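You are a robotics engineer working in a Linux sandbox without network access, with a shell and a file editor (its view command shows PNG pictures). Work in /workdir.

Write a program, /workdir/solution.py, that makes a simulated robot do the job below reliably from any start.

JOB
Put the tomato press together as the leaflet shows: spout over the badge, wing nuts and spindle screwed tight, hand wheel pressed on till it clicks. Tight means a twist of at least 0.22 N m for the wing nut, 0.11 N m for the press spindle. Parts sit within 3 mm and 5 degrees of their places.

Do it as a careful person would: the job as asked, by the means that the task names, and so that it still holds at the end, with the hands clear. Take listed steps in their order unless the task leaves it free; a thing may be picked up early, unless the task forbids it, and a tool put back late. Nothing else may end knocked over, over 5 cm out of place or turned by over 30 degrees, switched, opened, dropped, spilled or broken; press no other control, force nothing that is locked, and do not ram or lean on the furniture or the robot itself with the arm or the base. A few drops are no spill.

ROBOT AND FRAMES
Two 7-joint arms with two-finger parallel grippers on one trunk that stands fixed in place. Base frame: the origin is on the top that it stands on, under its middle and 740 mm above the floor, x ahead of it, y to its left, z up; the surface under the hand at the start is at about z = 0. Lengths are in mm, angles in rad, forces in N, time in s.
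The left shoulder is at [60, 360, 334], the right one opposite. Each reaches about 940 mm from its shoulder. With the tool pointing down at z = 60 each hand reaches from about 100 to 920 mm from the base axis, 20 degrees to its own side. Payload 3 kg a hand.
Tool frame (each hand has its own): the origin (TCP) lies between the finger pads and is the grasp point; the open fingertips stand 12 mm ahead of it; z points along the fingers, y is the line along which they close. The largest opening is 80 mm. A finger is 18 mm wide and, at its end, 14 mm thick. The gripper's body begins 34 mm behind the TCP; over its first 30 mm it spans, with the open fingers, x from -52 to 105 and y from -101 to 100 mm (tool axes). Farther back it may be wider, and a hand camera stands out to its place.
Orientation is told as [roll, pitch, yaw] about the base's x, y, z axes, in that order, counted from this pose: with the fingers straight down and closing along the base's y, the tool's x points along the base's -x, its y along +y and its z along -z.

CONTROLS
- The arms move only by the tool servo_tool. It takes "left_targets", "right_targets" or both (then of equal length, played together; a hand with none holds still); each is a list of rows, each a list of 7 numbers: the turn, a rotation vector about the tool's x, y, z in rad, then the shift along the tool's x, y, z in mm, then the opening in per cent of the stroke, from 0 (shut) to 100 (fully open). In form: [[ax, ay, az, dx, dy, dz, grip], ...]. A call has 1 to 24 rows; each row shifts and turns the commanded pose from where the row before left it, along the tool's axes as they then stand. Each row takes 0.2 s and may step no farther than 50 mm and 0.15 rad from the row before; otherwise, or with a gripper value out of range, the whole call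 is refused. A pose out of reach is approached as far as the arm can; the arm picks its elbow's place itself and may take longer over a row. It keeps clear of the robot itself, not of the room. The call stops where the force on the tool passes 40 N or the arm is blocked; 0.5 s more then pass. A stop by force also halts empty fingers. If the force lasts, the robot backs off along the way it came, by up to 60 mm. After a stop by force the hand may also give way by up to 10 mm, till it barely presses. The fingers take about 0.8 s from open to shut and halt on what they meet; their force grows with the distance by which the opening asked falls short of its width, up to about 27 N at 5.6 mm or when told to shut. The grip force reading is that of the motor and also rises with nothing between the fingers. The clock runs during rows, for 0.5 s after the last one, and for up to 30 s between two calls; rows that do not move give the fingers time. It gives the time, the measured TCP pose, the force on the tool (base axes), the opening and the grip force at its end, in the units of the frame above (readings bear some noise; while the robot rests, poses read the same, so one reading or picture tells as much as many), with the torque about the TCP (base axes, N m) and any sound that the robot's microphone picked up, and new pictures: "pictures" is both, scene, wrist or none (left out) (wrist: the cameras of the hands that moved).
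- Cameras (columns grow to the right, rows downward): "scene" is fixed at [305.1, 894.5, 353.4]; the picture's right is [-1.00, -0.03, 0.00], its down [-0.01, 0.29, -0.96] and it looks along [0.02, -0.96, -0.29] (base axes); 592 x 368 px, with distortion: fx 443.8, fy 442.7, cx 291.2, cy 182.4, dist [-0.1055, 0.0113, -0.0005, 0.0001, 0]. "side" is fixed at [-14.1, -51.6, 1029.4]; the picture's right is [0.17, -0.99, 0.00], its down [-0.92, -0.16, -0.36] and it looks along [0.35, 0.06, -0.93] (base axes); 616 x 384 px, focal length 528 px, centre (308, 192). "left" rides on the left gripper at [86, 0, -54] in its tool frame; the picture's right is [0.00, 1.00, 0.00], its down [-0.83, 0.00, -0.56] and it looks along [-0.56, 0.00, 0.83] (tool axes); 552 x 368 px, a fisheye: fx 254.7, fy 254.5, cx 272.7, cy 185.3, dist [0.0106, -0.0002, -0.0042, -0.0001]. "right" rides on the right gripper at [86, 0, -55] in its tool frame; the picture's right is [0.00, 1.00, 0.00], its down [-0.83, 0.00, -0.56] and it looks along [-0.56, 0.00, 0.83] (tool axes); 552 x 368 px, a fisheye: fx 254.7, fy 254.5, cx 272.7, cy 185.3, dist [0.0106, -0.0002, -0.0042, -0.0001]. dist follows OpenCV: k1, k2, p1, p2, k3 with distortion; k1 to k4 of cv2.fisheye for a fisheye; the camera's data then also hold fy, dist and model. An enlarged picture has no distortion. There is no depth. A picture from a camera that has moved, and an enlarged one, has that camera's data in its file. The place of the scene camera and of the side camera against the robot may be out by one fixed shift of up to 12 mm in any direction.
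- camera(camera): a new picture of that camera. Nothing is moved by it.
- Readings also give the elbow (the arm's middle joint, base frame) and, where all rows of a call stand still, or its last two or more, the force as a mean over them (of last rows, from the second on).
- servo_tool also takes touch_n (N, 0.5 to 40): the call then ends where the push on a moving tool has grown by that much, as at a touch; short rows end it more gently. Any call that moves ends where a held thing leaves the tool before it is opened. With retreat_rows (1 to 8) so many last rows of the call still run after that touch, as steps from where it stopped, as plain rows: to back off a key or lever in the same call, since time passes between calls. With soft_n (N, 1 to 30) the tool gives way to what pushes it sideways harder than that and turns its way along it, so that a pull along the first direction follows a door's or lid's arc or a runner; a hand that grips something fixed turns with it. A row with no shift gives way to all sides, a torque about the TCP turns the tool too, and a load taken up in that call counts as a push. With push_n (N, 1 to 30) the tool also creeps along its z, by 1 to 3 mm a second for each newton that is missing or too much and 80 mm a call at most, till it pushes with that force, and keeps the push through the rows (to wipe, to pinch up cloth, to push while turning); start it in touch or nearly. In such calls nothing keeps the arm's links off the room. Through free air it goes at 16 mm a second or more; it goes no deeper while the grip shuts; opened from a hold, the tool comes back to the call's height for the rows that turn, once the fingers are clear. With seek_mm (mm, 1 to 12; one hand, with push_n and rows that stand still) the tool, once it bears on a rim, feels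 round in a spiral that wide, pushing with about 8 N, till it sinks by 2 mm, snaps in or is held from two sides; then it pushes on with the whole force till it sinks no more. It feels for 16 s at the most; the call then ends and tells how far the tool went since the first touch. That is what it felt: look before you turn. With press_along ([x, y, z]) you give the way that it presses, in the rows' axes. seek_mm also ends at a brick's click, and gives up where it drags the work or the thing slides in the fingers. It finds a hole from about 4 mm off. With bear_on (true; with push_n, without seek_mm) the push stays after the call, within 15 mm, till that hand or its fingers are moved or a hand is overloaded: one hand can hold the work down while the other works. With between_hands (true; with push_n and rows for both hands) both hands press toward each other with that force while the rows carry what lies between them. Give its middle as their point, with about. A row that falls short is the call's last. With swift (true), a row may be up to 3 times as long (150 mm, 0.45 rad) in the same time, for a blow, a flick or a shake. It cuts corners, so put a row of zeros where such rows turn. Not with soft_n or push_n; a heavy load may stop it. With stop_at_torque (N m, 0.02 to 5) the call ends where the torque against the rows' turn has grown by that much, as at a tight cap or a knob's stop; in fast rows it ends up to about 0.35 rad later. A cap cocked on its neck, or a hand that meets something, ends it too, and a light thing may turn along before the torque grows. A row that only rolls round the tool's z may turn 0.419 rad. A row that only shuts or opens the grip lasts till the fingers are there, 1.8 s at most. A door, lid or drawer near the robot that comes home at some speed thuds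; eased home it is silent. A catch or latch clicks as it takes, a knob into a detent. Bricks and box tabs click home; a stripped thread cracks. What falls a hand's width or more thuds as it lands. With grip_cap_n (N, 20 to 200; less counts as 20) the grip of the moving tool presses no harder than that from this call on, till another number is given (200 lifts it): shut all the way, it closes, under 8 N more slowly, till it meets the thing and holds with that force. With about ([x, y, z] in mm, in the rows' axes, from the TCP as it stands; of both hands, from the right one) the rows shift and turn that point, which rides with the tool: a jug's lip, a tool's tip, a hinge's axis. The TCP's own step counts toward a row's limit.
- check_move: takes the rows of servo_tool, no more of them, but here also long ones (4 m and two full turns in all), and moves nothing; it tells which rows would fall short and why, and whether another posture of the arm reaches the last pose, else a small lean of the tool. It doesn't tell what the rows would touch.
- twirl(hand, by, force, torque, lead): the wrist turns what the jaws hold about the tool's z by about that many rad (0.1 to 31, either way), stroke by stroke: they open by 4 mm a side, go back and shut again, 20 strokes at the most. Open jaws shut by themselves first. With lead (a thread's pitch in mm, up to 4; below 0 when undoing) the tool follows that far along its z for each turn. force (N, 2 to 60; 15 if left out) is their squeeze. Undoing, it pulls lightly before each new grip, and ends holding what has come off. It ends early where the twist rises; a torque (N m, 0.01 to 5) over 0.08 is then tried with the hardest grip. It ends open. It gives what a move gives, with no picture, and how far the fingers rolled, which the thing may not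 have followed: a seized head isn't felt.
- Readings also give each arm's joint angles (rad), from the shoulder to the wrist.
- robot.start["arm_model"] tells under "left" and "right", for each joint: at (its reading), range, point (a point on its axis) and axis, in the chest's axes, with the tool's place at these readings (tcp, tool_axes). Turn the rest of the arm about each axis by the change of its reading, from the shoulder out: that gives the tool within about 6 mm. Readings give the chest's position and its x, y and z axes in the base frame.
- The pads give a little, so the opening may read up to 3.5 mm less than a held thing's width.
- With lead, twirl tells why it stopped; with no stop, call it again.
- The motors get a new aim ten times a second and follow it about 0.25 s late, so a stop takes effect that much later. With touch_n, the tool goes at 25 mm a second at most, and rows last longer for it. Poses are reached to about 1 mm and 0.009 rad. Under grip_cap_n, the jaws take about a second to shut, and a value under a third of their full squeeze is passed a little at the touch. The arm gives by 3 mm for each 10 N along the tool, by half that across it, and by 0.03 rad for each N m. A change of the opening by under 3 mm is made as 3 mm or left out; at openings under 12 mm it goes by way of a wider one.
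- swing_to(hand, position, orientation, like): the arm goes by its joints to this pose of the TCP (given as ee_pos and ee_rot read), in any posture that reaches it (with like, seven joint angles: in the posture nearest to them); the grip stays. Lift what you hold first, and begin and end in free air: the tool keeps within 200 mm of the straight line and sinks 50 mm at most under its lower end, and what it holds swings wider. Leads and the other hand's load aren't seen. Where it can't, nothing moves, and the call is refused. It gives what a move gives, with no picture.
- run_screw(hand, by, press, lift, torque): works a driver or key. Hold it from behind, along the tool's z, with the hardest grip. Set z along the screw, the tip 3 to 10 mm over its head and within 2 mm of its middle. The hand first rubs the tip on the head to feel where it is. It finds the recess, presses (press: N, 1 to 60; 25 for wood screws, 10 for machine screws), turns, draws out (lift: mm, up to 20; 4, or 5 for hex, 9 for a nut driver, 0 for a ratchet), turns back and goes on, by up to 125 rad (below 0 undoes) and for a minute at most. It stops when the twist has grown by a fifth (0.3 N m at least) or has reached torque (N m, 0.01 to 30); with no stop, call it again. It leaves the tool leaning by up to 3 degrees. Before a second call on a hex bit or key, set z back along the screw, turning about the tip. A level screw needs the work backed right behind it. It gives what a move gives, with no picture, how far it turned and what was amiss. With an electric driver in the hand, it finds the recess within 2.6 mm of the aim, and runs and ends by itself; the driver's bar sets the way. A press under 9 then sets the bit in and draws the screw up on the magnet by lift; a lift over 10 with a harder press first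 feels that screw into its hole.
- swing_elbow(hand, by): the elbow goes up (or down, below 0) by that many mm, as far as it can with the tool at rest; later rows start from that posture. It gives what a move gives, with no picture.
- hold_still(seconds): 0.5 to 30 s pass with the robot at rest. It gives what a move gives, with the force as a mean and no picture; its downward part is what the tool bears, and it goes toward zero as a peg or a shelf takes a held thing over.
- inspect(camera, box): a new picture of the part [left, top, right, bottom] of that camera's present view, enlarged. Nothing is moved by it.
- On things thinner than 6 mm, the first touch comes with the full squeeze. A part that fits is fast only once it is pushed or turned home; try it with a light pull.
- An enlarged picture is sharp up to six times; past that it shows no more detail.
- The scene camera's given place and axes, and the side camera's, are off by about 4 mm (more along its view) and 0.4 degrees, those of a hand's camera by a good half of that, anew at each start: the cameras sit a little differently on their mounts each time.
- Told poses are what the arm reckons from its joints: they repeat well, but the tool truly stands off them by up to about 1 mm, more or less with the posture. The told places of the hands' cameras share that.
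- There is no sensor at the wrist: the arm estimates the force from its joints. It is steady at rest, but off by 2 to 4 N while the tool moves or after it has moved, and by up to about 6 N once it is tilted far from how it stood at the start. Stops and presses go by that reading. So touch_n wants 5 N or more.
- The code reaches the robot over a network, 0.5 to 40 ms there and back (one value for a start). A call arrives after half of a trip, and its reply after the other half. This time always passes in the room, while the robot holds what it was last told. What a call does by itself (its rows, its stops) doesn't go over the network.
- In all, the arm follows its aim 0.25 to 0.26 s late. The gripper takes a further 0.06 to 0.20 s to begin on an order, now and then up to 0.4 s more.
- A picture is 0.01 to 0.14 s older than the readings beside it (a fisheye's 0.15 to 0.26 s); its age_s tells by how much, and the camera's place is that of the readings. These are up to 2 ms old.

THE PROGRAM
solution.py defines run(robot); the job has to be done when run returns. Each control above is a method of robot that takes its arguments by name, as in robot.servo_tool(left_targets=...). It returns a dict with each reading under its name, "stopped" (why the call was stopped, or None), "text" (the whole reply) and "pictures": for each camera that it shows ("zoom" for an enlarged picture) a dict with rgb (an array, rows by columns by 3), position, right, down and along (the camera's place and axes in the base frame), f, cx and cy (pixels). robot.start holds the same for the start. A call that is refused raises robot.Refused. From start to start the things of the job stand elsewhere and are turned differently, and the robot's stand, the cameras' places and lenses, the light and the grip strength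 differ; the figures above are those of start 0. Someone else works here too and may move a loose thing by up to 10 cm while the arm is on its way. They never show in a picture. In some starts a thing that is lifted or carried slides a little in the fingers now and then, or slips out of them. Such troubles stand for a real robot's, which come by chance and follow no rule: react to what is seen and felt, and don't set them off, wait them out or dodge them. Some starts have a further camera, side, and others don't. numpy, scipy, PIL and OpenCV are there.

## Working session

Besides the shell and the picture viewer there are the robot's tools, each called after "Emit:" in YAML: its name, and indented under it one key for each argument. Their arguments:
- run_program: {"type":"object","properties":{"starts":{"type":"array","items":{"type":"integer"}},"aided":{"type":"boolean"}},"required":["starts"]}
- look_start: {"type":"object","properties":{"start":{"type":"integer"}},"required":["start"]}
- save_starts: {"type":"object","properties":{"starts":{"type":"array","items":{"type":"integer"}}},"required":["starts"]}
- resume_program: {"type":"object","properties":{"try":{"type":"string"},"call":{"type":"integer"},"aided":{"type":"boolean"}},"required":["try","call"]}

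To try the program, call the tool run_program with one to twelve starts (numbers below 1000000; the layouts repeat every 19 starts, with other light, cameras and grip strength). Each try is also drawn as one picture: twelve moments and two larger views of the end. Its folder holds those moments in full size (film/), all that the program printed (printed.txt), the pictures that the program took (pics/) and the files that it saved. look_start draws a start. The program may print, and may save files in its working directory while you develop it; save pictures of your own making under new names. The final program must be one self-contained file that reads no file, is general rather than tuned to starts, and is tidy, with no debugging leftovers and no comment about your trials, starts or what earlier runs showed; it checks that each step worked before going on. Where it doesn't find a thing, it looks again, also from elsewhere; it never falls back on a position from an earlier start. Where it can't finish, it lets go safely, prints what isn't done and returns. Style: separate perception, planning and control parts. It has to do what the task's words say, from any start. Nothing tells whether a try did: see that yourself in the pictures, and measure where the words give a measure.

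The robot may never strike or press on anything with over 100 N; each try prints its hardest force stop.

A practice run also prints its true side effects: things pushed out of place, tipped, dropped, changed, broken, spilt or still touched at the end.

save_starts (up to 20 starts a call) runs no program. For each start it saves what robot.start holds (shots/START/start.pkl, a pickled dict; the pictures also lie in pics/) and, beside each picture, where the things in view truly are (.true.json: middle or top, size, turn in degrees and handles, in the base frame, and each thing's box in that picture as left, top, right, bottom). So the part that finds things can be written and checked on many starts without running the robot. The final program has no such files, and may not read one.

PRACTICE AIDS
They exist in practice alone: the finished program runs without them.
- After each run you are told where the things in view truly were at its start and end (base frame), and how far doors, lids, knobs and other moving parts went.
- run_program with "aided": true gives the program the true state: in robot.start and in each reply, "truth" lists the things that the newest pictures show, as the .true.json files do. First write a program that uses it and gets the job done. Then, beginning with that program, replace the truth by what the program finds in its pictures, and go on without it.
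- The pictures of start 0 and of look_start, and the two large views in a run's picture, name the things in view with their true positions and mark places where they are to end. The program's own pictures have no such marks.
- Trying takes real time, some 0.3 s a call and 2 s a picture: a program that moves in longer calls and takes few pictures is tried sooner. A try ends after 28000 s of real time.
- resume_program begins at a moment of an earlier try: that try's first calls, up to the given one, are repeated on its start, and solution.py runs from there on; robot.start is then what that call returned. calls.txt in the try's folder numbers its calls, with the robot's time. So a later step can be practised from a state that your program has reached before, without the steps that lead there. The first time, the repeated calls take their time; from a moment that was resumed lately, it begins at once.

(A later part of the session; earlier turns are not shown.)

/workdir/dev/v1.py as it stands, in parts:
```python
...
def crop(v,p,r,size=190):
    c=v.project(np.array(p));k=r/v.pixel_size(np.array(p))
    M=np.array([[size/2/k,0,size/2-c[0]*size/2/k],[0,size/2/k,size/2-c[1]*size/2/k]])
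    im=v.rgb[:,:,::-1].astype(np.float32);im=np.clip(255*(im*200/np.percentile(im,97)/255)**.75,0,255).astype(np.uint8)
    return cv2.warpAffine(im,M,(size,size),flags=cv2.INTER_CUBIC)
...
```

Emit:
run_program:
  starts: [127,128,129,142,121,131,132]

```text
start 127: the program ran to its end; ended at 2785 s after 1554 calls; force stops 0; side effects: none; picture: runs/048_start127/film.png
truly, at the start (base frame, mm): press base middle [303.0, 21.0, 78.0], turned 161.0 degrees; juice basin middle [410.0, 362.0, 21.0], turned 79.0 degrees; draining disc middle [207.0, 365.0, 19.0], turned -90.0 degrees; pierced drum middle [384.0, 222.0, 41.0], turned 8.0 degrees; pressing plate middle [220.0, 210.0, 40.0], turned -90.0 degrees; thrust button middle [173.0, -188.0, 15.0], turned 25.0 degrees; press crossbar middle [418.0, -212.0, 18.0], turned -90.0 degrees; column sleeve middle [310.0, -150.0, 63.0], turned -90.0 degrees; washer middle [220.0, -145.0, 18.0], turned -90.0 degrees; column sleeve middle [310.0, -205.0, 63.0], turned -90.0 degrees; washer middle [220.0, -195.0, 18.0], turned -90.0 degrees; wing nut middle [185.0, -251.0, 16.0], turned 23.0 degrees; wing nut middle [238.0, -237.0, 16.0], turned 54.0 degrees; press spindle middle [367.0, -432.0, 12.0], turned 82.0 degrees; hand wheel middle [210.0, -341.0, 22.0], turned 103.0 degrees; press leaflet middle [556.0, -85.0, 133.0], turned -91.0 degrees
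truly, at the end (base frame, mm): press base middle [303.0, 21.0, 78.0], turned 160.0 degrees; juice basin middle [308.0, 31.0, 31.0], turned 161.0 degrees; draining disc middle [305.0, 19.0, 33.0], turned -71.0 degrees; pierced drum middle [305.0, 18.0, 55.0], turned -73.0 degrees; pressing plate middle [305.0, 19.0, 76.0], turned 114.0 degrees; thrust button middle [304.0, 18.0, 107.0], turned 35.0 degrees; press crossbar middle [303.0, 20.0, 140.0], turned -20.0 degrees; column sleeve middle [226.0, 48.0, 73.0], turned -54.0 degrees; washer middle [226.0, 47.0, 145.0], turned -47.0 degrees; column sleeve middle [380.0, -8.0, 73.0], turned -65.0 degrees; washer middle [380.0, -8.0, 145.0], turned -68.0 degrees; wing nut middle [380.0, -8.0, 157.0], turned -145.0 degrees; wing nut middle [226.0, 48.0, 157.0], turned -137.0 degrees; press spindle middle [303.0, 20.0, 153.0], turned 45.0 degrees; hand wheel middle [303.0, 20.0, 188.0], turned -61.0 degrees
At the basin: the basin slipped out of the fingers. Looking again.
At the washer: the washer slipped out of the fingers. Looking again.
At the nut: the nut slipped out of the fingers. Looking again.
At the nut: the nut slipped out of the fingers. Looking again.
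The press is put together.

start 128: the program ran to its end; ended at 3190 s after 1680 calls; force stops 0; side effects: none; picture: runs/048_start128/film.png
truly, at the start (base frame, mm): press base middle [228.0, 75.0, 78.0], turned -6.0 degrees; juice basin middle [401.0, 410.0, 21.0], turned -90.0 degrees; draining disc middle [257.0, 415.0, 19.0], turned -90.0 degrees; pierced drum middle [397.0, 254.0, 41.0], turned -107.0 degrees; pressing plate middle [270.0, 260.0, 40.0], turned -90.0 degrees; thrust button middle [262.0, -291.0, 15.0], turned -46.0 degrees; press crossbar middle [430.0, -200.0, 20.0], turned -90.0 degrees; column sleeve middle [360.0, -100.0, 63.0], turned -90.0 degrees; washer middle [270.0, -95.0, 18.0], turned -90.0 degrees; column sleeve middle [360.0, -155.0, 63.0], turned -90.0 degrees; washer middle [270.0, -145.0, 18.0], turned -90.0 degrees; wing nut middle [455.0, -57.0, 7.0], turned 160.0 degrees; wing nut middle [209.0, -248.0, 8.0], turned -158.0 degrees; press spindle middle [223.0, -177.0, 20.0], turned -172.0 degrees; hand wheel middle [367.0, -290.0, 22.0], turned -84.0 degrees; press leaflet middle [620.0, 135.0, 133.0], turned -89.0 degrees
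truly, at the end (base frame, mm): press base middle [222.0, 78.0, 78.0], turned -7.0 degrees; juice basin middle [221.0, 67.0, 31.0], turned -7.0 degrees; draining disc middle [223.0, 78.0, 33.0], turned 164.0 degrees; pierced drum middle [222.0, 78.0, 55.0], turned -85.0 degrees; pressing plate middle [223.0, 78.0, 76.0], turned -78.0 degrees; thrust button middle [223.0, 79.0, 107.0], turned -125.0 degrees; press crossbar middle [223.0, 79.0, 140.0], turned -7.0 degrees; column sleeve middle [304.0, 67.0, 73.0], turned -52.0 degrees; washer middle [304.0, 68.0, 145.0], turned -61.0 degrees; column sleeve middle [141.0, 88.0, 73.0], turned 9.0 degrees; washer middle [141.0, 88.0, 145.0], turned -75.0 degrees; wing nut middle [141.0, 88.0, 157.0], turned 103.0 degrees; wing nut middle [304.0, 68.0, 157.0], turned 42.0 degrees; press spindle middle [223.0, 79.0, 153.0], turned -63.0 degrees; hand wheel middle [223.0, 79.0, 188.0], turned 59.0 degrees
The press is put together.

start 129: the program ran to its end; ended at 2720 s after 1584 calls; force stops 0; side effects: none; picture: runs/048_start129/film.png
truly, at the start (base frame, mm): press base middle [227.0, 58.0, 78.0], turned 24.0 degrees; juice basin middle [398.0, 419.0, 21.0], turned -90.0 degrees; draining disc middle [263.0, 408.0, 19.0], turned -3.0 degrees; pierced drum middle [385.0, 244.0, 41.0], turned -93.0 degrees; pressing plate middle [267.0, 269.0, 40.0], turned -90.0 degrees; thrust button middle [229.0, -344.0, 12.0], turned -7.0 degrees; press crossbar middle [445.0, -272.0, 20.0], turned -69.0 degrees; column sleeve middle [360.0, -100.0, 63.0], turned -90.0 degrees; washer middle [270.0, -95.0, 18.0], turned -90.0 degrees; column sleeve middle [360.0, -155.0, 63.0], turned -90.0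 degrees; washer middle [270.0, -145.0, 18.0], turned -90.0 degrees; wing nut middle [243.0, -205.0, 16.0], turned -98.0 degrees; wing nut middle [269.0, -271.0, 16.0], turned 45.0 degrees; press spindle middle [315.0, -210.0, 20.0], turned 81.0 degrees; hand wheel middle [341.0, -327.0, 22.0], turned -98.0 degrees; press leaflet middle [608.0, 126.0, 133.0], turned -90.0 degrees
truly, at the end (base frame, mm): press base middle [226.0, 58.0, 78.0], turned 25.0 degrees; juice basin middle [232.0, 47.0, 31.0], turned 22.0 degrees; draining disc middle [228.0, 57.0, 33.0], turned -142.0 degrees; pierced drum middle [227.0, 57.0, 55.0], turned -60.0 degrees; pressing plate middle [226.0, 58.0, 76.0], turned -96.0 degrees; thrust button middle [226.0, 57.0, 107.0], turned -73.0 degrees; press crossbar middle [227.0, 58.0, 140.0], turned 24.0 degrees; column sleeve middle [301.0, 92.0, 73.0], turned -67.0 degrees; washer middle [301.0, 92.0, 145.0], turned -47.0 degrees; column sleeve middle [151.0, 24.0, 73.0], turned 140.0 degrees; washer middle [151.0, 24.0, 145.0], turned -74.0 degrees; wing nut middle [301.0, 92.0, 157.0], turned -138.0 degrees; wing nut middle [151.0, 24.0, 157.0], turned 73.0 degrees; press spindle middle [227.0, 58.0, 153.0], turned 176.0 degrees; hand wheel middle [227.0, 58.0, 188.0], turned -17.0 degrees
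At the nut: the nut is not where it was. Looking again.
At the nut: the nut slipped out of the fingers. Looking again.
The press is put together.

start 142: the program ran to its end; ended at 3202 s after 1794 calls; force stops 0; side effects: none; picture: runs/048_start142/film.png
truly, at the start (base frame, mm): press base middle [326.0, -50.0, 78.0], turned 3.0 degrees; juice basin middle [440.0, 295.0, 21.0], turned -26.0 degrees; draining disc middle [257.0, 315.0, 19.0], turned -90.0 degrees; pierced drum middle [440.0, 112.0, 41.0], turned -60.0 degrees; pressing plate middle [270.0, 160.0, 40.0], turned -90.0 degrees; thrust button middle [243.0, -392.0, 15.0], turned -4.0 degrees; press crossbar middle [430.0, -300.0, 20.0], turned -90.0 degrees; column sleeve middle [360.0, -200.0, 63.0], turned -90.0 degrees; washer middle [270.0, -195.0, 18.0], turned -90.0 degrees; column sleeve middle [360.0, -255.0, 63.0], turned -90.0 degrees; washer middle [270.0, -245.0, 18.0], turned -90.0 degrees; wing nut middle [244.0, -314.0, 16.0], turned -79.0 degrees; wing nut middle [288.0, -359.0, 16.0], turned -87.0 degrees; press spindle middle [416.0, -429.0, 20.0], turned -151.0 degrees; hand wheel middle [339.0, -450.0, 18.0], turned 28.0 degrees; press leaflet middle [615.0, -35.0, 133.0], turned -90.0 degrees
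truly, at the end (base frame, mm): press base middle [326.0, -50.0, 78.0], turned 2.0 degrees; juice basin middle [327.0, -62.0, 31.0], turned 6.0 degrees; draining disc middle [326.0, -49.0, 33.0], turned 170.0 degrees; pierced drum middle [326.0, -49.0, 55.0], turned -56.0 degrees; pressing plate middle [326.0, -50.0, 76.0], turned -98.0 degrees; thrust button middle [325.0, -50.0, 107.0], turned -7.0 degrees; press crossbar middle [326.0, -49.0, 140.0], turned 3.0 degrees; column sleeve middle [407.0, -45.0, 73.0], turned -69.0 degrees; washer middle [408.0, -46.0, 145.0], turned -44.0 degrees; column sleeve middle [243.0, -52.0, 73.0], turned -53.0 degrees; washer middle [243.0, -53.0, 145.0], turned -90.0 degrees; wing nut middle [408.0, -46.0, 157.0], turned -139.0 degrees; wing nut middle [244.0, -53.0, 157.0], turned 38.0 degrees; press spindle middle [326.0, -49.0, 153.0], turned 121.0 degrees; hand wheel middle [326.0, -49.0, 188.0], turned -124.0 degrees
At the plate: the plate is not where it was. Looking again.
At the washer: the washer slipped out of the fingers. Looking again.
At the nut: the right hand was stopped on its way. Looking again.
At the nut: the nut slipped out of the fingers. Looking again.
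At the wheel: the right hand was stopped on its way. Looking again.
At the wheel: the wheel slipped out of the fingers. Looking again.
The press is put together.

start 121: the program ran to its end; ended at 2926 s after 1669 calls; force stops 0; side effects: none; picture: runs/048_start121/film.png
truly, at the start (base frame, mm): press base middle [283.0, 59.0, 78.0], turned -88.0 degrees; juice basin middle [484.0, 405.0, 21.0], turned 106.0 degrees; draining disc middle [301.0, 434.0, 19.0], turned -63.0 degrees; pierced drum middle [436.0, 207.0, 41.0], turned 59.0 degrees; pressing plate middle [282.0, 279.0, 40.0], turned -72.0 degrees; thrust button middle [249.0, -325.0, 15.0], turned -126.0 degrees; press crossbar middle [441.0, -321.0, 20.0], turned -101.0 degrees; column sleeve middle [360.0, -100.0, 63.0], turned -90.0 degrees; washer middle [270.0, -95.0, 18.0], turned -90.0 degrees; column sleeve middle [360.0, -155.0, 63.0], turned -90.0 degrees; washer middle [270.0, -145.0, 18.0], turned -90.0 degrees; wing nut middle [315.0, -149.0, 16.0], turned -75.0 degrees; wing nut middle [418.0, -138.0, 16.0], turned 116.0 degrees; press spindle middle [246.0, -246.0, 20.0], turned -41.0 degrees; hand wheel middle [332.0, -346.0, 14.0], turned -73.0 degrees; press leaflet middle [623.0, 26.0, 133.0], turned -91.0 degrees
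truly, at the end (base frame, mm): press base middle [283.0, 59.0, 78.0], turned -88.0 degrees; juice basin middle [272.0, 60.0, 31.0], turned -88.0 degrees; draining disc middle [284.0, 59.0, 33.0], turned -6.0 degrees; pierced drum middle [284.0, 58.0, 55.0], turned -180.0 degrees; pressing plate middle [284.0, 59.0, 76.0], turned -73.0 degrees; thrust button middle [284.0, 59.0, 107.0], turned 136.0 degrees; press crossbar middle [284.0, 60.0, 140.0], turned -88.0 degrees; column sleeve middle [286.0, -23.0, 73.0], turned -43.0 degrees; washer middle [281.0, 141.0, 145.0], turned -79.0 degrees; column sleeve middle [281.0, 141.0, 73.0], turned -7.0 degrees; washer middle [287.0, -23.0, 145.0], turned -30.0 degrees; wing nut middle [286.0, -23.0, 157.0], turned -136.0 degrees; wing nut middle [281.0, 141.0, 157.0], turned 73.0 degrees; press spindle middle [284.0, 60.0, 153.0], turned -68.0 degrees; hand wheel middle [284.0, 60.0, 188.0], turned -36.0 degrees
At the drum: the drum slipped out of the fingers. Looking again.
At the sleeve: the sleeve slipped out of the fingers. Looking again.
At the sleeve: the sleeve slipped out of the fingers. Looking again.
At the nut: the nut slipped out of the fingers. Looking again.
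At the nut: the nut slipped out of the fingers. Looking again.
The press is put together.

start 131: the program ran to its end; ended at 4370 s after 2520 calls; force stops 0; side effects: none; picture: runs/048_start131/film.png
truly, at the start (base frame, mm): press base middle [327.0, 112.0, 78.0], turned 88.0 degrees; juice basin middle [452.0, 459.0, 21.0], turned 81.0 degrees; draining disc middle [257.0, 465.0, 19.0], turned -90.0 degrees; pierced drum middle [415.0, 305.0, 41.0], turned -90.0 degrees; pressing plate middle [270.0, 310.0, 40.0], turned -90.0 degrees; thrust button middle [251.0, -245.0, 15.0], turned -97.0 degrees; press crossbar middle [423.0, -160.0, 20.0], turned -97.0 degrees; column sleeve middle [366.0, -52.0, 63.0], turned -97.0 degrees; washer middle [277.0, -37.0, 18.0], turned -97.0 degrees; column sleeve middle [359.0, -107.0, 63.0], turned -97.0 degrees; washer middle [271.0, -86.0, 18.0], turned -97.0 degrees; wing nut middle [293.0, -162.0, 16.0], turned 172.0 degrees; wing nut middle [352.0, -15.0, 9.0], turned -3.0 degrees; press spindle middle [369.0, -147.0, 20.0], turned 136.0 degrees; hand wheel middle [309.0, -246.0, 22.0], turned 169.0 degrees; press leaflet middle [607.0, 126.0, 133.0], turned -88.0 degrees
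truly, at the end (base frame, mm): press base middle [326.0, 112.0, 78.0], turned 88.0 degrees; juice basin middle [337.0, 112.0, 31.0], turned 87.0 degrees; draining disc middle [326.0, 113.0, 33.0], turned 63.0 degrees; pierced drum middle [327.0, 113.0, 55.0], turned -132.0 degrees; pressing plate middle [326.0, 112.0, 76.0], turned -116.0 degrees; thrust button middle [326.0, 113.0, 107.0], turned -36.0 degrees; press crossbar middle [326.0, 111.0, 140.0], turned -93.0 degrees; column sleeve middle [329.0, 193.0, 73.0], turned -67.0 degrees; washer middle [323.0, 30.0, 145.0], turned -101.0 degrees; column sleeve middle [322.0, 30.0, 73.0], turned 37.0 degrees; washer middle [329.0, 195.0, 145.0], turned -24.0 degrees; wing nut middle [322.0, 30.0, 157.0], turned -169.0 degrees; wing nut middle [329.0, 194.0, 157.0], turned 117.0 degrees; press spindle middle [326.0, 111.0, 153.0], turned -130.0 degrees; hand wheel middle [326.0, 111.0, 188.0], turned -158.0 degrees
At the basin: the basin slipped out of the fingers. Looking again.
At the basin: the basin slipped out of the fingers. Looking again.
The nut lies where no hand gets at it. Opening the press again.
At the crossbar: the left hand was stopped on its way. Looking again.
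At the crossbar: the crossbar slipped out of the fingers. Looking again.
At the sleeve: the fingers met something on their way to the nut. Looking again.
At the button: the fingers met something on their way to the nut. Looking again.
The press is put together.

start 132: the program ran to its end; ended at 4506 s after 2446 calls; force stops 0; side effects: none; picture: runs/048_start132/film.png
truly, at the start (base frame, mm): press base middle [295.0, 73.0, 78.0], turned 11.0 degrees; juice basin middle [411.0, 415.0, 21.0], turned -91.0 degrees; draining disc middle [267.0, 423.0, 19.0], turned -91.0 degrees; pierced drum middle [415.0, 245.0, 41.0], turned -174.0 degrees; pressing plate middle [270.0, 247.0, 40.0], turned -28.0 degrees; thrust button middle [324.0, -105.0, 15.0], turned 176.0 degrees; press crossbar middle [430.0, -200.0, 20.0], turned -90.0 degrees; column sleeve middle [360.0, -100.0, 63.0], turned -90.0 degrees; washer middle [270.0, -95.0, 18.0], turned -90.0 degrees; column sleeve middle [360.0, -155.0, 63.0], turned -90.0 degrees; washer middle [270.0, -145.0, 18.0], turned -90.0 degrees; wing nut middle [321.0, -154.0, 16.0], turned -108.0 degrees; wing nut middle [217.0, -248.0, 9.0], turned 72.0 degrees; press spindle middle [269.0, -264.0, 20.0], turned 8.0 degrees; hand wheel middle [362.0, -289.0, 22.0], turned 0.0 degrees; press leaflet middle [621.0, 77.0, 133.0], turned -90.0 degrees
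truly, at the end (base frame, mm): press base middle [295.0, 73.0, 78.0], turned 11.0 degrees; juice basin middle [297.0, 63.0, 31.0], turned 11.0 degrees; draining disc middle [295.0, 74.0, 33.0], turned 158.0 degrees; pierced drum middle [294.0, 73.0, 55.0], turned 152.0 degrees; pressing plate middle [295.0, 73.0, 76.0], turned -3.0 degrees; thrust button middle [295.0, 72.0, 107.0], turned -95.0 degrees; press crossbar middle [294.0, 74.0, 140.0], turned 11.0 degrees; column sleeve middle [374.0, 89.0, 73.0], turned 130.0 degrees; washer middle [375.0, 89.0, 145.0], turned -34.0 degrees; column sleeve middle [214.0, 58.0, 73.0], turned -38.0 degrees; washer middle [214.0, 58.0, 145.0], turned -120.0 degrees; wing nut middle [214.0, 58.0, 157.0], turned 64.0 degrees; wing nut middle [375.0, 89.0, 157.0], turned 77.0 degrees; press spindle middle [294.0, 74.0, 153.0], turned -70.0 degrees; hand wheel middle [294.0, 74.0, 188.0], turned -180.0 degrees
At the washer: the washer is not where it was. Looking again.
At the washer: the washer slipped out of the fingers. Looking again.
At the washer: the washer slipped out of the fingers. Looking again.
At the nut: the nut slipped out of the fingers. Looking again.
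At the nut: the right hand was stopped on its way. Looking again.
At the nut: the nut slipped out of the fingers. Looking again.
At the nut: no way was found to take the nut to its place. Looking again.
The press is put together.
```

```bash
cd /workdir; cmp solution.py bak/final_D.py; for s in 127 128 129 142 121 131 132; do echo == $s; tail -12 runs/048_start$s/printed.txt | cut -c1-200; ls runs/048_start$s | head -20 | tr '\n' ' '; done
```

```text
== 127
At the basin: the basin slipped out of the fingers. Looking again.
At the washer: the washer slipped out of the fingers. Looking again.
At the nut: the nut slipped out of the fingers. Looking again.
At the nut: the nut slipped out of the fingers. Looking again.
The press is put together.
calls.txt film film.png pics printed.txt solution.py == 128
The press is put together.
calls.txt film film.png pics printed.txt solution.py == 129
At the nut: the nut is not where it was. Looking again.
At the nut: the nut slipped out of the fingers. Looking again.
The press is put together.
calls.txt film film.png pics printed.txt solution.py == 142
At the plate: the plate is not where it was. Looking again.
At the washer: the washer slipped out of the fingers. Looking again.
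At the nut: the right hand was stopped on its way. Looking again.
At the nut: the nut slipped out of the fingers. Looking again.
At the wheel: the right hand was stopped on its way. Looking again.
At the wheel: the wheel slipped out of the fingers. Looking again.
The press is put together.
calls.txt film film.png pics printed.txt solution.py == 121
At the drum: the drum slipped out of the fingers. Looking again.
At the sleeve: the sleeve slipped out of the fingers. Looking again.
At the sleeve: the sleeve slipped out of the fingers. Looking again.
At the nut: the nut slipped out of the fingers. Looking again.
At the nut: the nut slipped out of the fingers. Looking again.
The press is put together.
calls.txt film film.png pics printed.txt solution.py == 131
At the basin: the basin slipped out of the fingers. Looking again.
At the basin: the basin slipped out of the fingers. Looking again.
The nut lies where no hand gets at it. Opening the press again.
At the crossbar: the left hand was stopped on its way. Looking again.
At the crossbar: the crossbar slipped out of the fingers. Looking again.
At the sleeve: the fingers met something on their way to the nut. Looking again.
At the button: the fingers met something on their way to the nut. Looking again.
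The press is put together.
calls.txt film film.png pics printed.txt solution.py == 132
At the washer: the washer is not where it was. Looking again.
At the washer: the washer slipped out of the fingers. Looking again.
At the washer: the washer slipped out of the fingers. Looking again.
At the nut: the nut slipped out of the fingers. Looking again.
At the nut: the right hand was stopped on its way. Looking again.
At the nut: the nut slipped out of the fingers. Looking again.
At the nut: no way was found to take the nut to its place. Looking again.
The press is put together.
calls.txt film film.png pics printed.txt solution.py 
```

View /workdir/runs/048_start132/film.png

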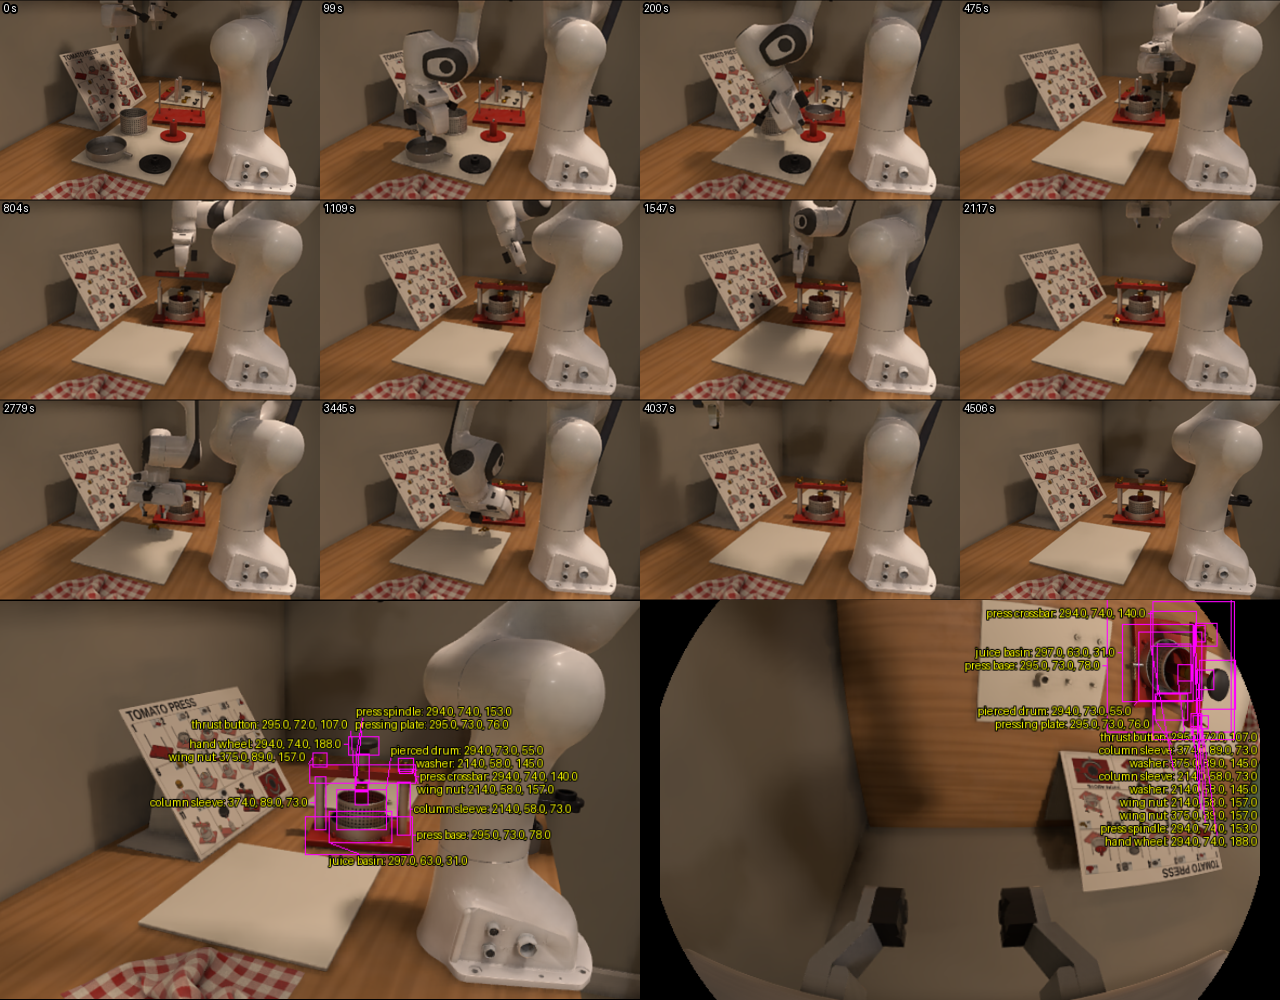

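```bash
cd /workdir; head -5 runs/048_start142/calls.txt | cut -c1-260; echo; for s in 127 128 129 142 121 131 132; do echo == $s; grep -ic "snap\|click" runs/048_start$s/calls.txt; grep -i "block\|stopp\|crack\|strip\|snap\|click" runs/048_start$s/calls.txt | cut -c1-200 | sed 's/^[0-9]*[: ]*//' | tail -4; done; tail -40 runs/048_start128/calls.txt | cut -c1-200
```

```text
1 1.2 s servo_tool
2 2.7 s servo_tool
3 3.8 s hold_still
4 3.8 s inspect
5 4.0 s inspect

== 127
0
== 128
0
== 129
0
== 142
0
== 121
0
== 131
0
== 132
0
1641 3119.2 s servo_tool
1642 3120.6 s servo_tool
1643 3121.5 s servo_tool
1644 3122.5 s hold_still
1645 3122.5 s inspect
1646 3124.3 s servo_tool
1647 3127.1 s swing_to
1648 3129.3 s swing_to
1649 3131.2 s swing_to
1650 3133.2 s swing_to
1651 3134.4 s servo_tool
1652 3135.5 s hold_still
1653 3135.5 s inspect
1654 3136.7 s servo_tool
1655 3137.8 s servo_tool
1656 3138.8 s hold_still
1657 3138.8 s inspect
1658 3140.0 s servo_tool
1659 3151.9 s hold_still
1660 3151.9 s inspect
1661 3153.1 s servo_tool
1662 3153.8 s servo_tool
1663 3154.5 s servo_tool
1664 3155.2 s servo_tool
1665 3155.9 s servo_tool
1666 3158.5 s servo_tool
1667 3160.7 s servo_tool
1668 3164.2 s servo_tool
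1669 3166.7 s servo_tool
1670 3167.8 s servo_tool
1671 3169.1 s servo_tool
1672 3170.1 s servo_tool
1673 3171.5 s servo_tool
1674 3172.5 s hold_still
1675 3172.6 s inspect
1676 3173.7 s servo_tool
1677 3174.7 s hold_still
1678 3174.8 s inspect
1679 3187.1 s swing_to
1680 3189.5 s swing_to
```

```bash
cd /workdir; grep -n "class Fastener" -A85 solution.py; grep -n "stopped on its way" -B14 -A3 solution.py | head -70
python3 - <<'E'
import numpy as np
# base, yaw, basin, basin yaw, centred parts, crossbar yaw, column parts
R={127:((303,21),160,(308,31),161,[(305,19),(305,18),(305,19),(304,18),(303,20),(303,20),(303,20)],-20,[(226,48),(226,47),(380,-8),(380,-8),(380,-8),(226,48)]),
128:((222,78),-7,(221,67),-7,[(223,78),(222,78),(223,78),(223,79),(223,79),(223,79),(223,79)],-7,[(304,67),(304,68),(141,88),(141,88),(141,88),(304,68)]),
129:((226,58),25,(232,47),22,[(228,57),(227,57),(226,58),(226,57),(227,58),(227,58),(227,58)],24,[(301,92),(301,92),(151,24),(151,24),(301,92),(151,24)]),
142:((326,-50),2,(327,-62),6,[(326,-49),(326,-49),(326,-50),(325,-50),(326,-49),(326,-49),(326,-49)],3,[(407,-45),(408,-46),(243,-52),(243,-53),(408,-46),(244,-53)]),
121:((283,59),-88,(272,60),-88,[(284,59),(284,58),(284,59),(284,59),(284,60),(284,60),(284,60)],-88,[(286,-23),(281,141),(281,141),(287,-23),(286,-23),(281,141)]),
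131:((326,112),88,(337,112),87,[(326,113),(327,113),(326,112),(326,113),(326,111),(326,111),(326,111)],-93,[(329,193),(323,30),(322,30),(329,195),(322,30),(329,194)]),
132:((295,73),11,(297,63),11,[(295,74),(294,73),(295,73),(295,72),(294,74),(294,74),(294,74)],11,[(374,89),(375,89),(214,58),(214,58),(214,58),(375,89)])}
for s,(b,y,ba,by,c,cy,col) in R.items():
    b=np.array(b,float);a=np.radians(y);ex=np.array([np.cos(a),np.sin(a)]);ey=np.array([-ex[1],ex[0]])
    axis=np.array(ba)+11.5*np.array([-np.sin(np.radians(by)),np.cos(np.radians(by))])
    print(s,'basin',np.linalg.norm(axis-b).round(1),by-y,'deg; centred',np.linalg.norm(np.array(c)-b,axis=1).round(1),'columns',max(min(np.linalg.norm(p-b-k*82*ex) for k in(-1,1)) for p in np.array(col)).round(1))
E
```

```text
2856:class Fastener:
2857-    """Screws or presses a part home. The hand is on it already, in line with it."""
2858-
2859-    TWIST_RESERVE = 3.0    # the wrist's torque is only an estimate, and includes the fingers' rubbing
2860-
2861-    @staticmethod
2862-    def run_down(arm, thread, height):
2863-        """Spin a part down its thread, for as long as the hand stays over it. Returns whether it came to a stop."""
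2864-        start, travel = arm.pose[:3, 3], 0.0
2865-        while travel < height + 2 * thread.pitch:
2866-            rolled, stop = arm.twirl(3 * math.pi, thread)
2867-            if stop or rolled < 0.1 or np.linalg.norm((arm.pose[:3, 3] - start)[:2]) > 2.5:
2868-                return "twist" in str(stop)
2869-            travel += thread.pitch * rolled / (2 * math.pi)
2870-            arm.settle(placed(upright(arm.pose, 0.0, -UP), start - min(travel, height) * UP), tolerance=0.7, lean=0.02)
2871-        return False
2872-
2873-    @staticmethod
2874-    def run_up(arm, thread, height):
2875-        """Spin a part up its thread by this height. Returns whether it has come off in the fingers."""
2876-        start, width, travel = arm.pose[:3, 3], arm.gap, 0.0
2877-        while travel < height + 2 * thread.pitch:
2878-            rolled, stop = arm.twirl(-3 * math.pi, thread)
2879-            if stop or abs(rolled) < 0.1 or arm.gap < width + 2.5:
2880-                break
2881-            travel += thread.pitch * abs(rolled) / (2 * math.pi)
2882-            arm.settle(placed(upright(arm.pose, 0.0, -UP), start + min(travel, height) * UP), tolerance=0.7, lean=0.02)
2883-        return width / 2 < arm.gap < width + 2.5
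2884-
2885-    @staticmethod
2886-    def loosen(arm):
2887-        """One stroke backward, as far as the wrist goes; then the fingers come off the wings again."""
2888-        for _ in range(16):
2889-            if arm.model.slack(arm.joints) < 0.15 or arm.rows([[0, 0, -0.1, 0, 0, 0]]):
2890-                break
2891-        arm.rows([[0, 0, FORK_LAG / 3, 0, 0, 0]] * 3)
2892-
2893-    def tighten(self, arm, thread):
2894-        """One stroke in small steps, until the part resists hard, or fairly hard for long. Returns whether it does."""
2895-        arm.rest()
2896-        idle, twists = arm.twist(), [0.0] * 12
2897-        while len(twists) < 76 and not arm.rows([[0, 0, 0.05, 0, 0, 0]]) and arm.model.slack(arm.joints) > 0.03:
2898-            twists.append(arm.twist() - idle)
2899-            if max(twists[-1], 1.5 * np.median(twists[-12:])) > self.TWIST_RESERVE * thread.tight:
2900-                return True
2901-        return False
2902-
2903-    @staticmethod
2904-    def push(arm, force):
2905-        """Push straight down, then ease off. Returns whether something was heard to click."""
2906-        arm.rows([[0.0] * 6] * 15, push_n=force)
2907-        clicked = any(sound in str(arm.reply.get("heard")) for sound in ("click", "snap"))
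2908-        arm.rows([[0.0] * 6] * 10, push_n=1.0)
2909-        return clicked
2910-
2911-    def press(self, arm):
2912-        """Press a part home. Returns whether it clicked, or else holds against a light pull."""
2913-        if self.push(arm, 26.0):
2914-            return True
2915-        holds = bool(arm.lower(-7.0, 0.5, touch_n=TOUCH))
2916-        return self.push(arm, 30.0) or holds
2917-
2918-
2919-# ======================================================================================
2920-# The job, step by step
2921-# ======================================================================================
2922-
2923-class Assembler:
2924-    """Carries out the leaflet's steps, and goes on from whatever it finds when one goes wrong."""
2925-
2926-    ACTIONS_PER_STEP, MOVES_PER_PART, TROUBLES_OF_A_KIND = 60, 9, 4
2927-    PATIENCE = 2400.0  # seconds of computing after which no more trouble is looked into
2928-    SEATED = 2.0       # a part that is seen within this height of its seat counts as seated
2929-    CROWDING = 130.0   # loose parts that are nearer than this to each other may keep a hand away
2930-
2931-    def __init__(self, robot):
2932-        self.scene, self.refusal = Scene(), robot.Refused
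2933-        self.rig = Rig(robot, self.scene)
2934-        self.observer = Observer(self.rig)
2935-        self.handler = Handler(self.rig, self.observer)
2936-        self.fastener = Fastener()
2937-        self.astray = None    # the kind of a part that has fallen where the press has to be opened for it
2938-
2939-    def prepare(self):
2940-        for arm in self.rig.arms.values():
2941-            arm.move(placed(arm.pose, [430, max(arm.pose[1, 3], -350), 370]))
2278-    def move(self, *way, step=ROW_SHIFT, **options):
2279-        """Straight moves of the tool from pose to pose. Returns why they were stopped, or None."""
2280-        rows = []
2281-        for start, goal in zip((self.pose, *way), way):
2282-            change = inverse(start) @ goal
2283-            spin = rotation_vector(change)
2284-            count = int(max(np.linalg.norm(change[:3, 3]) / step, np.linalg.norm(spin) / self.ROW_TURN)) + 1
2285-            rows += [[*spin / count, *turn(-spin * k / count)[:3, :3] @ change[:3, 3] / count] for k in range(count)]
2286-        return self.rows(rows, **options)
2287-
2288-    def go(self, *way, **options):
2289-        """The same through free air, where nothing should stop the tool."""
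2290-        stop = self.move(*way, **options)
2291-        if stop:
2292:            raise Trouble(f"the {self.side} hand was stopped on its way")
2293-        if distance_between(self.pose, way[-1]) > 8:
2294-            self.model.shun(self.joints)
2295-            raise NoWay(f"the {self.side} hand does not reach where it was sent")
127 basin 1.5 1 deg; centred [2.8 3.6 2.8 3.2 1.  1.  1. ] columns 2.0
128 basin 0.6 0 deg; centred [1.  0.  1.  1.4 1.4 1.4 1.4] columns 1.2
129 basin 1.7 -3 deg; centred [2.2 1.4 0.  1.  1.  1.  1. ] columns 0.9
142 basin 0.6 4 deg; centred [1. 1. 0. 1. 1. 1. 1.] columns 2.3
121 basin 1.5 0 deg; centred [1.  1.4 1.  1.  1.4 1.4 1.4] columns 1.1
131 basin 0.8 -1 deg; centred [1.  1.4 0.  1.  1.  1.  1. ] columns 1.1
132 basin 1.3 0 deg; centred [1.  1.  0.  1.  1.4 1.4 1.4] columns 1.5
```

```bash
cd /workdir; python3 - <<'E'
from PIL import Image, ImageDraw
import glob
S=[127,128,129,142,121,131,132]
print(sorted(glob.glob('runs/048_start127/film/*')))
W=Image.new('RGB',(4*480,2*400))
for k,s in enumerate(S):
    f=sorted(glob.glob(f'runs/048_start{s}/film/*.*g'))[-1]
    im=Image.open(f).convert('RGB'); w,h=im.size
    im=im.crop((int(w*.25),0,int(w*.85),int(h*.8))).resize((480,400),Image.LANCZOS)
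    ImageDraw.Draw(im).text((5,5),f'{s} {f.split("/")[-1]}',fill='yellow'); W.paste(im,(k%4*480,k//4*400))
W.save('ends_048.png')
E
```

```text
['runs/048_start127/film/00_0s.png', 'runs/048_start127/film/01_53s.png', 'runs/048_start127/film/02_148s.png', 'runs/048_start127/film/03_251s.png', 'runs/048_start127/film/04_387s.png', 'runs/048_start127/film/05_614s.png', 'runs/048_start127/film/06_939s.png', 'runs/048_start127/film/07_1155s.png', 'runs/048_start127/film/08_1464s.png', 'runs/048_start127/film/09_1799s.png', 'runs/048_start127/film/10_2352s.png', 'runs/048_start127/film/11_2785s.png']
```

View /workdir/runs/048_start127/film.png

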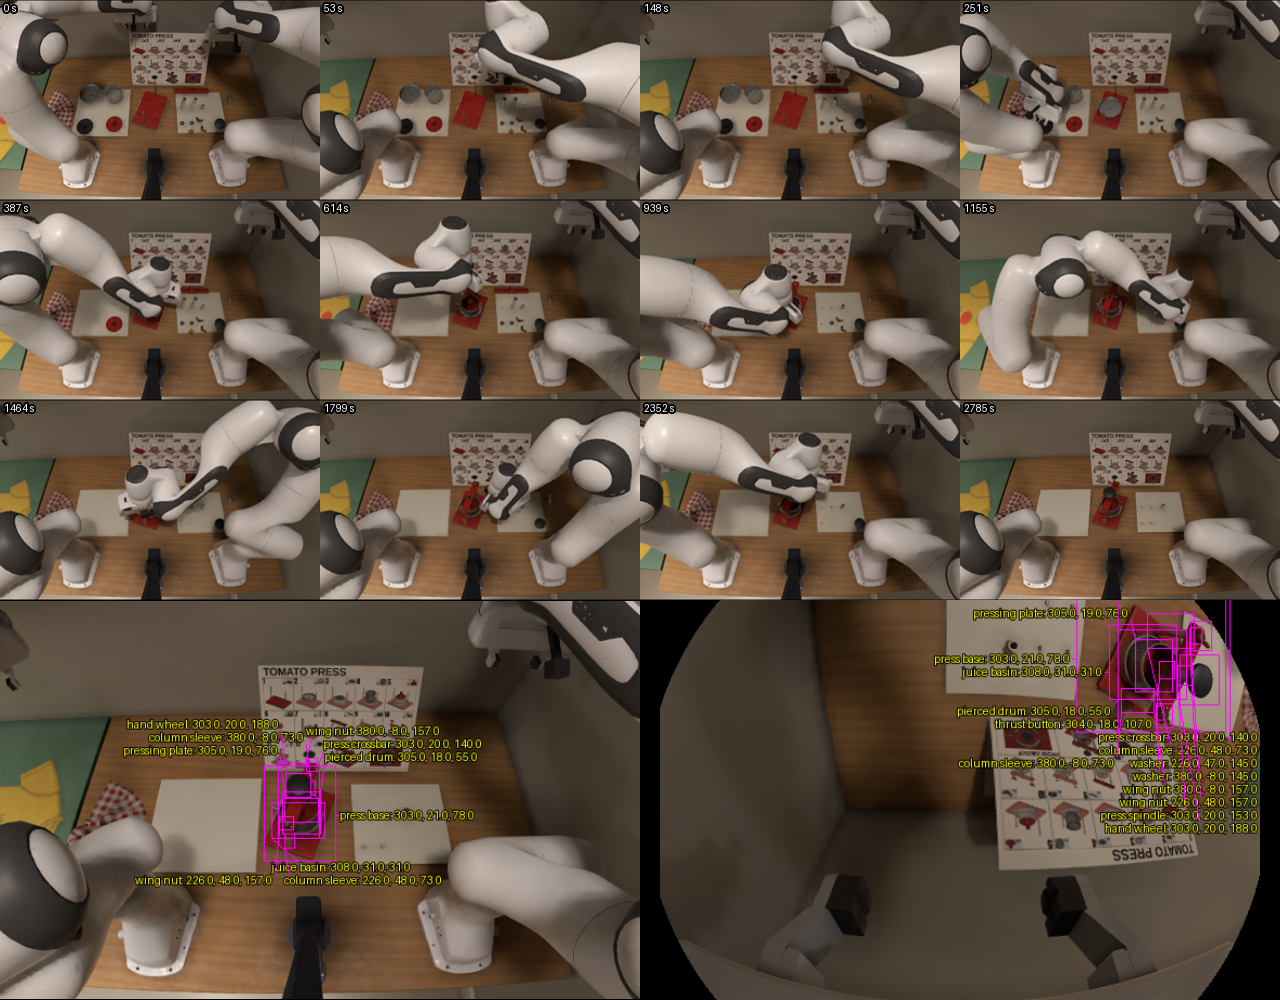

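View /workdir/runs/048_start131/film.png

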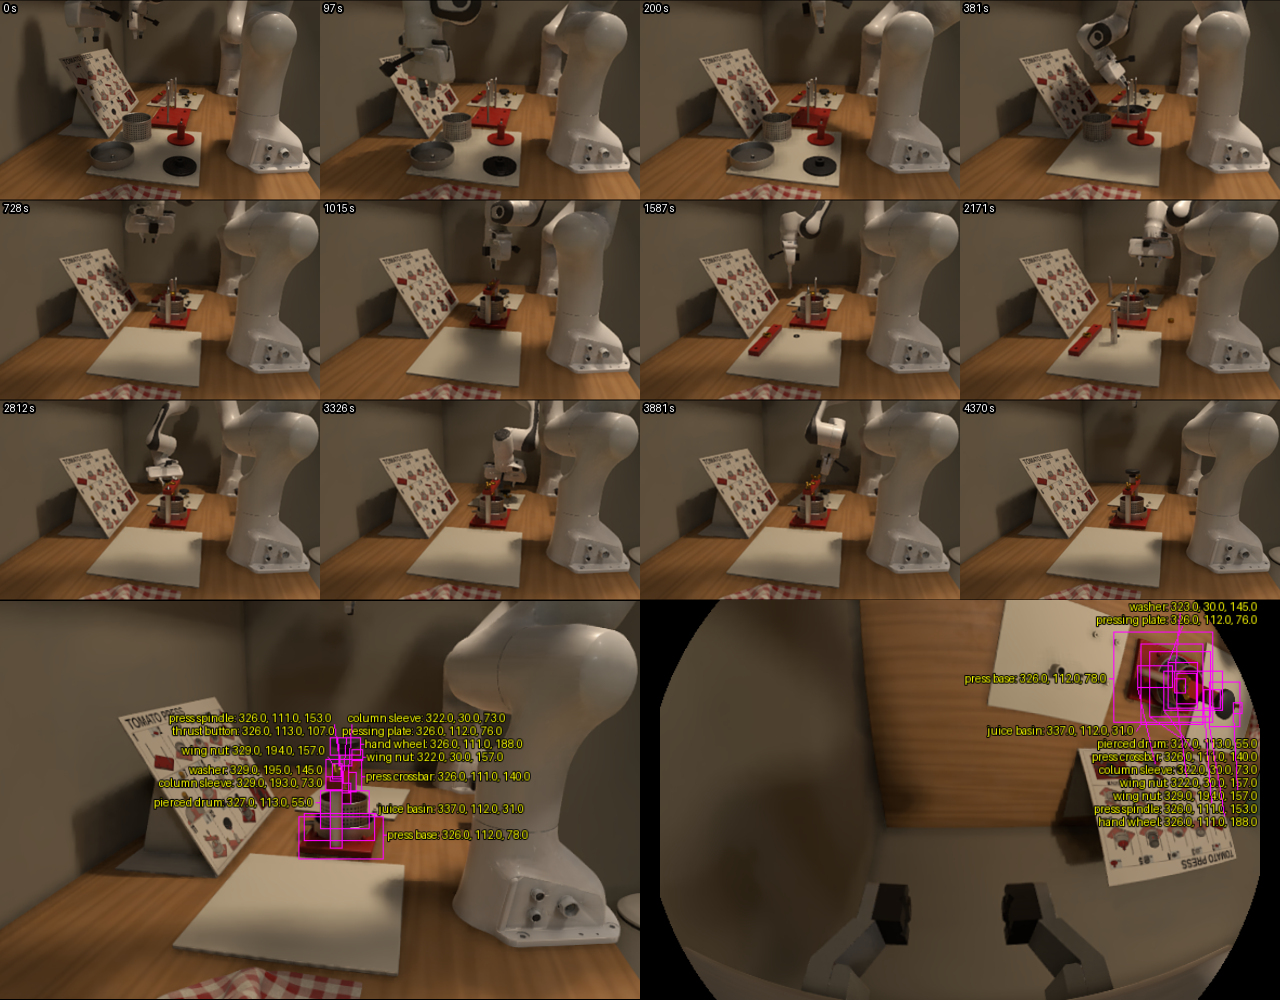

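View /workdir/ends_048.png

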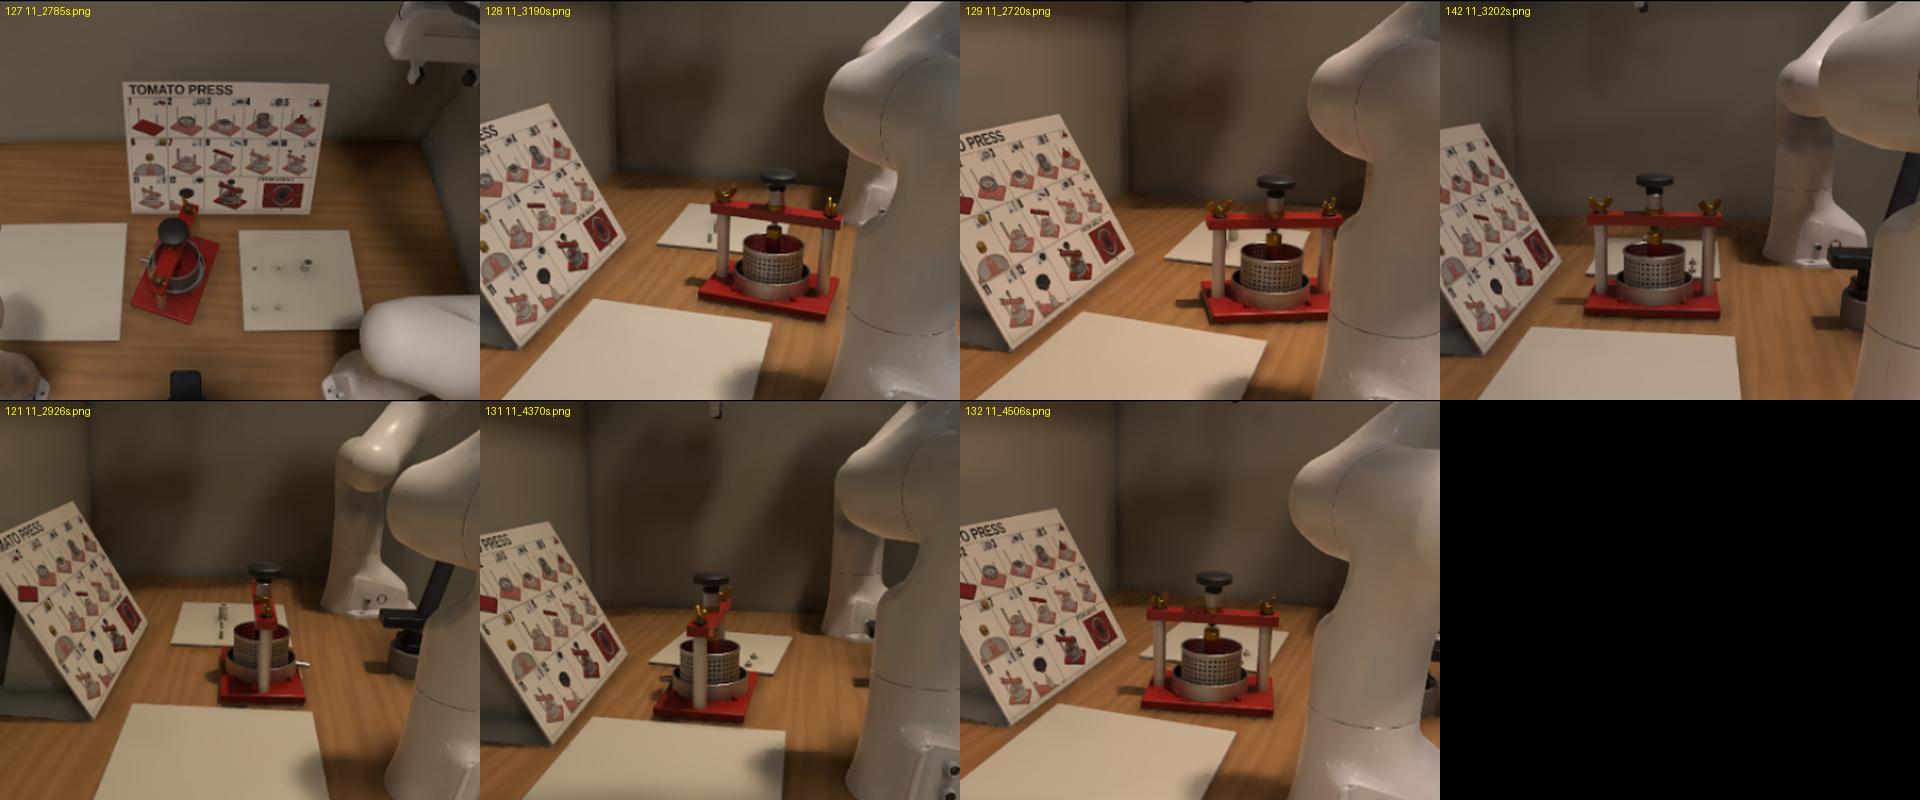

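```bash
cd /workdir; stat -c '%w %n' runs/046_start* | sort; cmp solution.py runs/048_start127/solution.py && echo same_as_run; grep -c "slipped" runs/048_start*/printed.txt runs/046_start{125,126,130}/printed.txt; grep -n "open(\|np.load\|imread\|imwrite\|pickle\|truth\|DEV" solution.py
```

```text
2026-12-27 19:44:41.102797042 +0000 runs/046_start130
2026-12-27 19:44:41.258797049 +0000 runs/046_start122
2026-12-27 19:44:41.350797053 +0000 runs/046_start124
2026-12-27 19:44:41.446797057 +0000 runs/046_start123
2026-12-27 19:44:57.938797752 +0000 runs/046_start118
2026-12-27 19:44:58.034797756 +0000 runs/046_start126
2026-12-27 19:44:58.310797768 +0000 runs/046_start125
same_as_run
runs/048_start121/printed.txt:5
runs/048_start127/printed.txt:4
runs/048_start128/printed.txt:0
runs/048_start129/printed.txt:1
runs/048_start131/printed.txt:3
runs/048_start132/printed.txt:4
runs/048_start142/printed.txt:3
runs/046_start125/printed.txt:1
runs/046_start126/printed.txt:0
runs/046_start130/printed.txt:0
```

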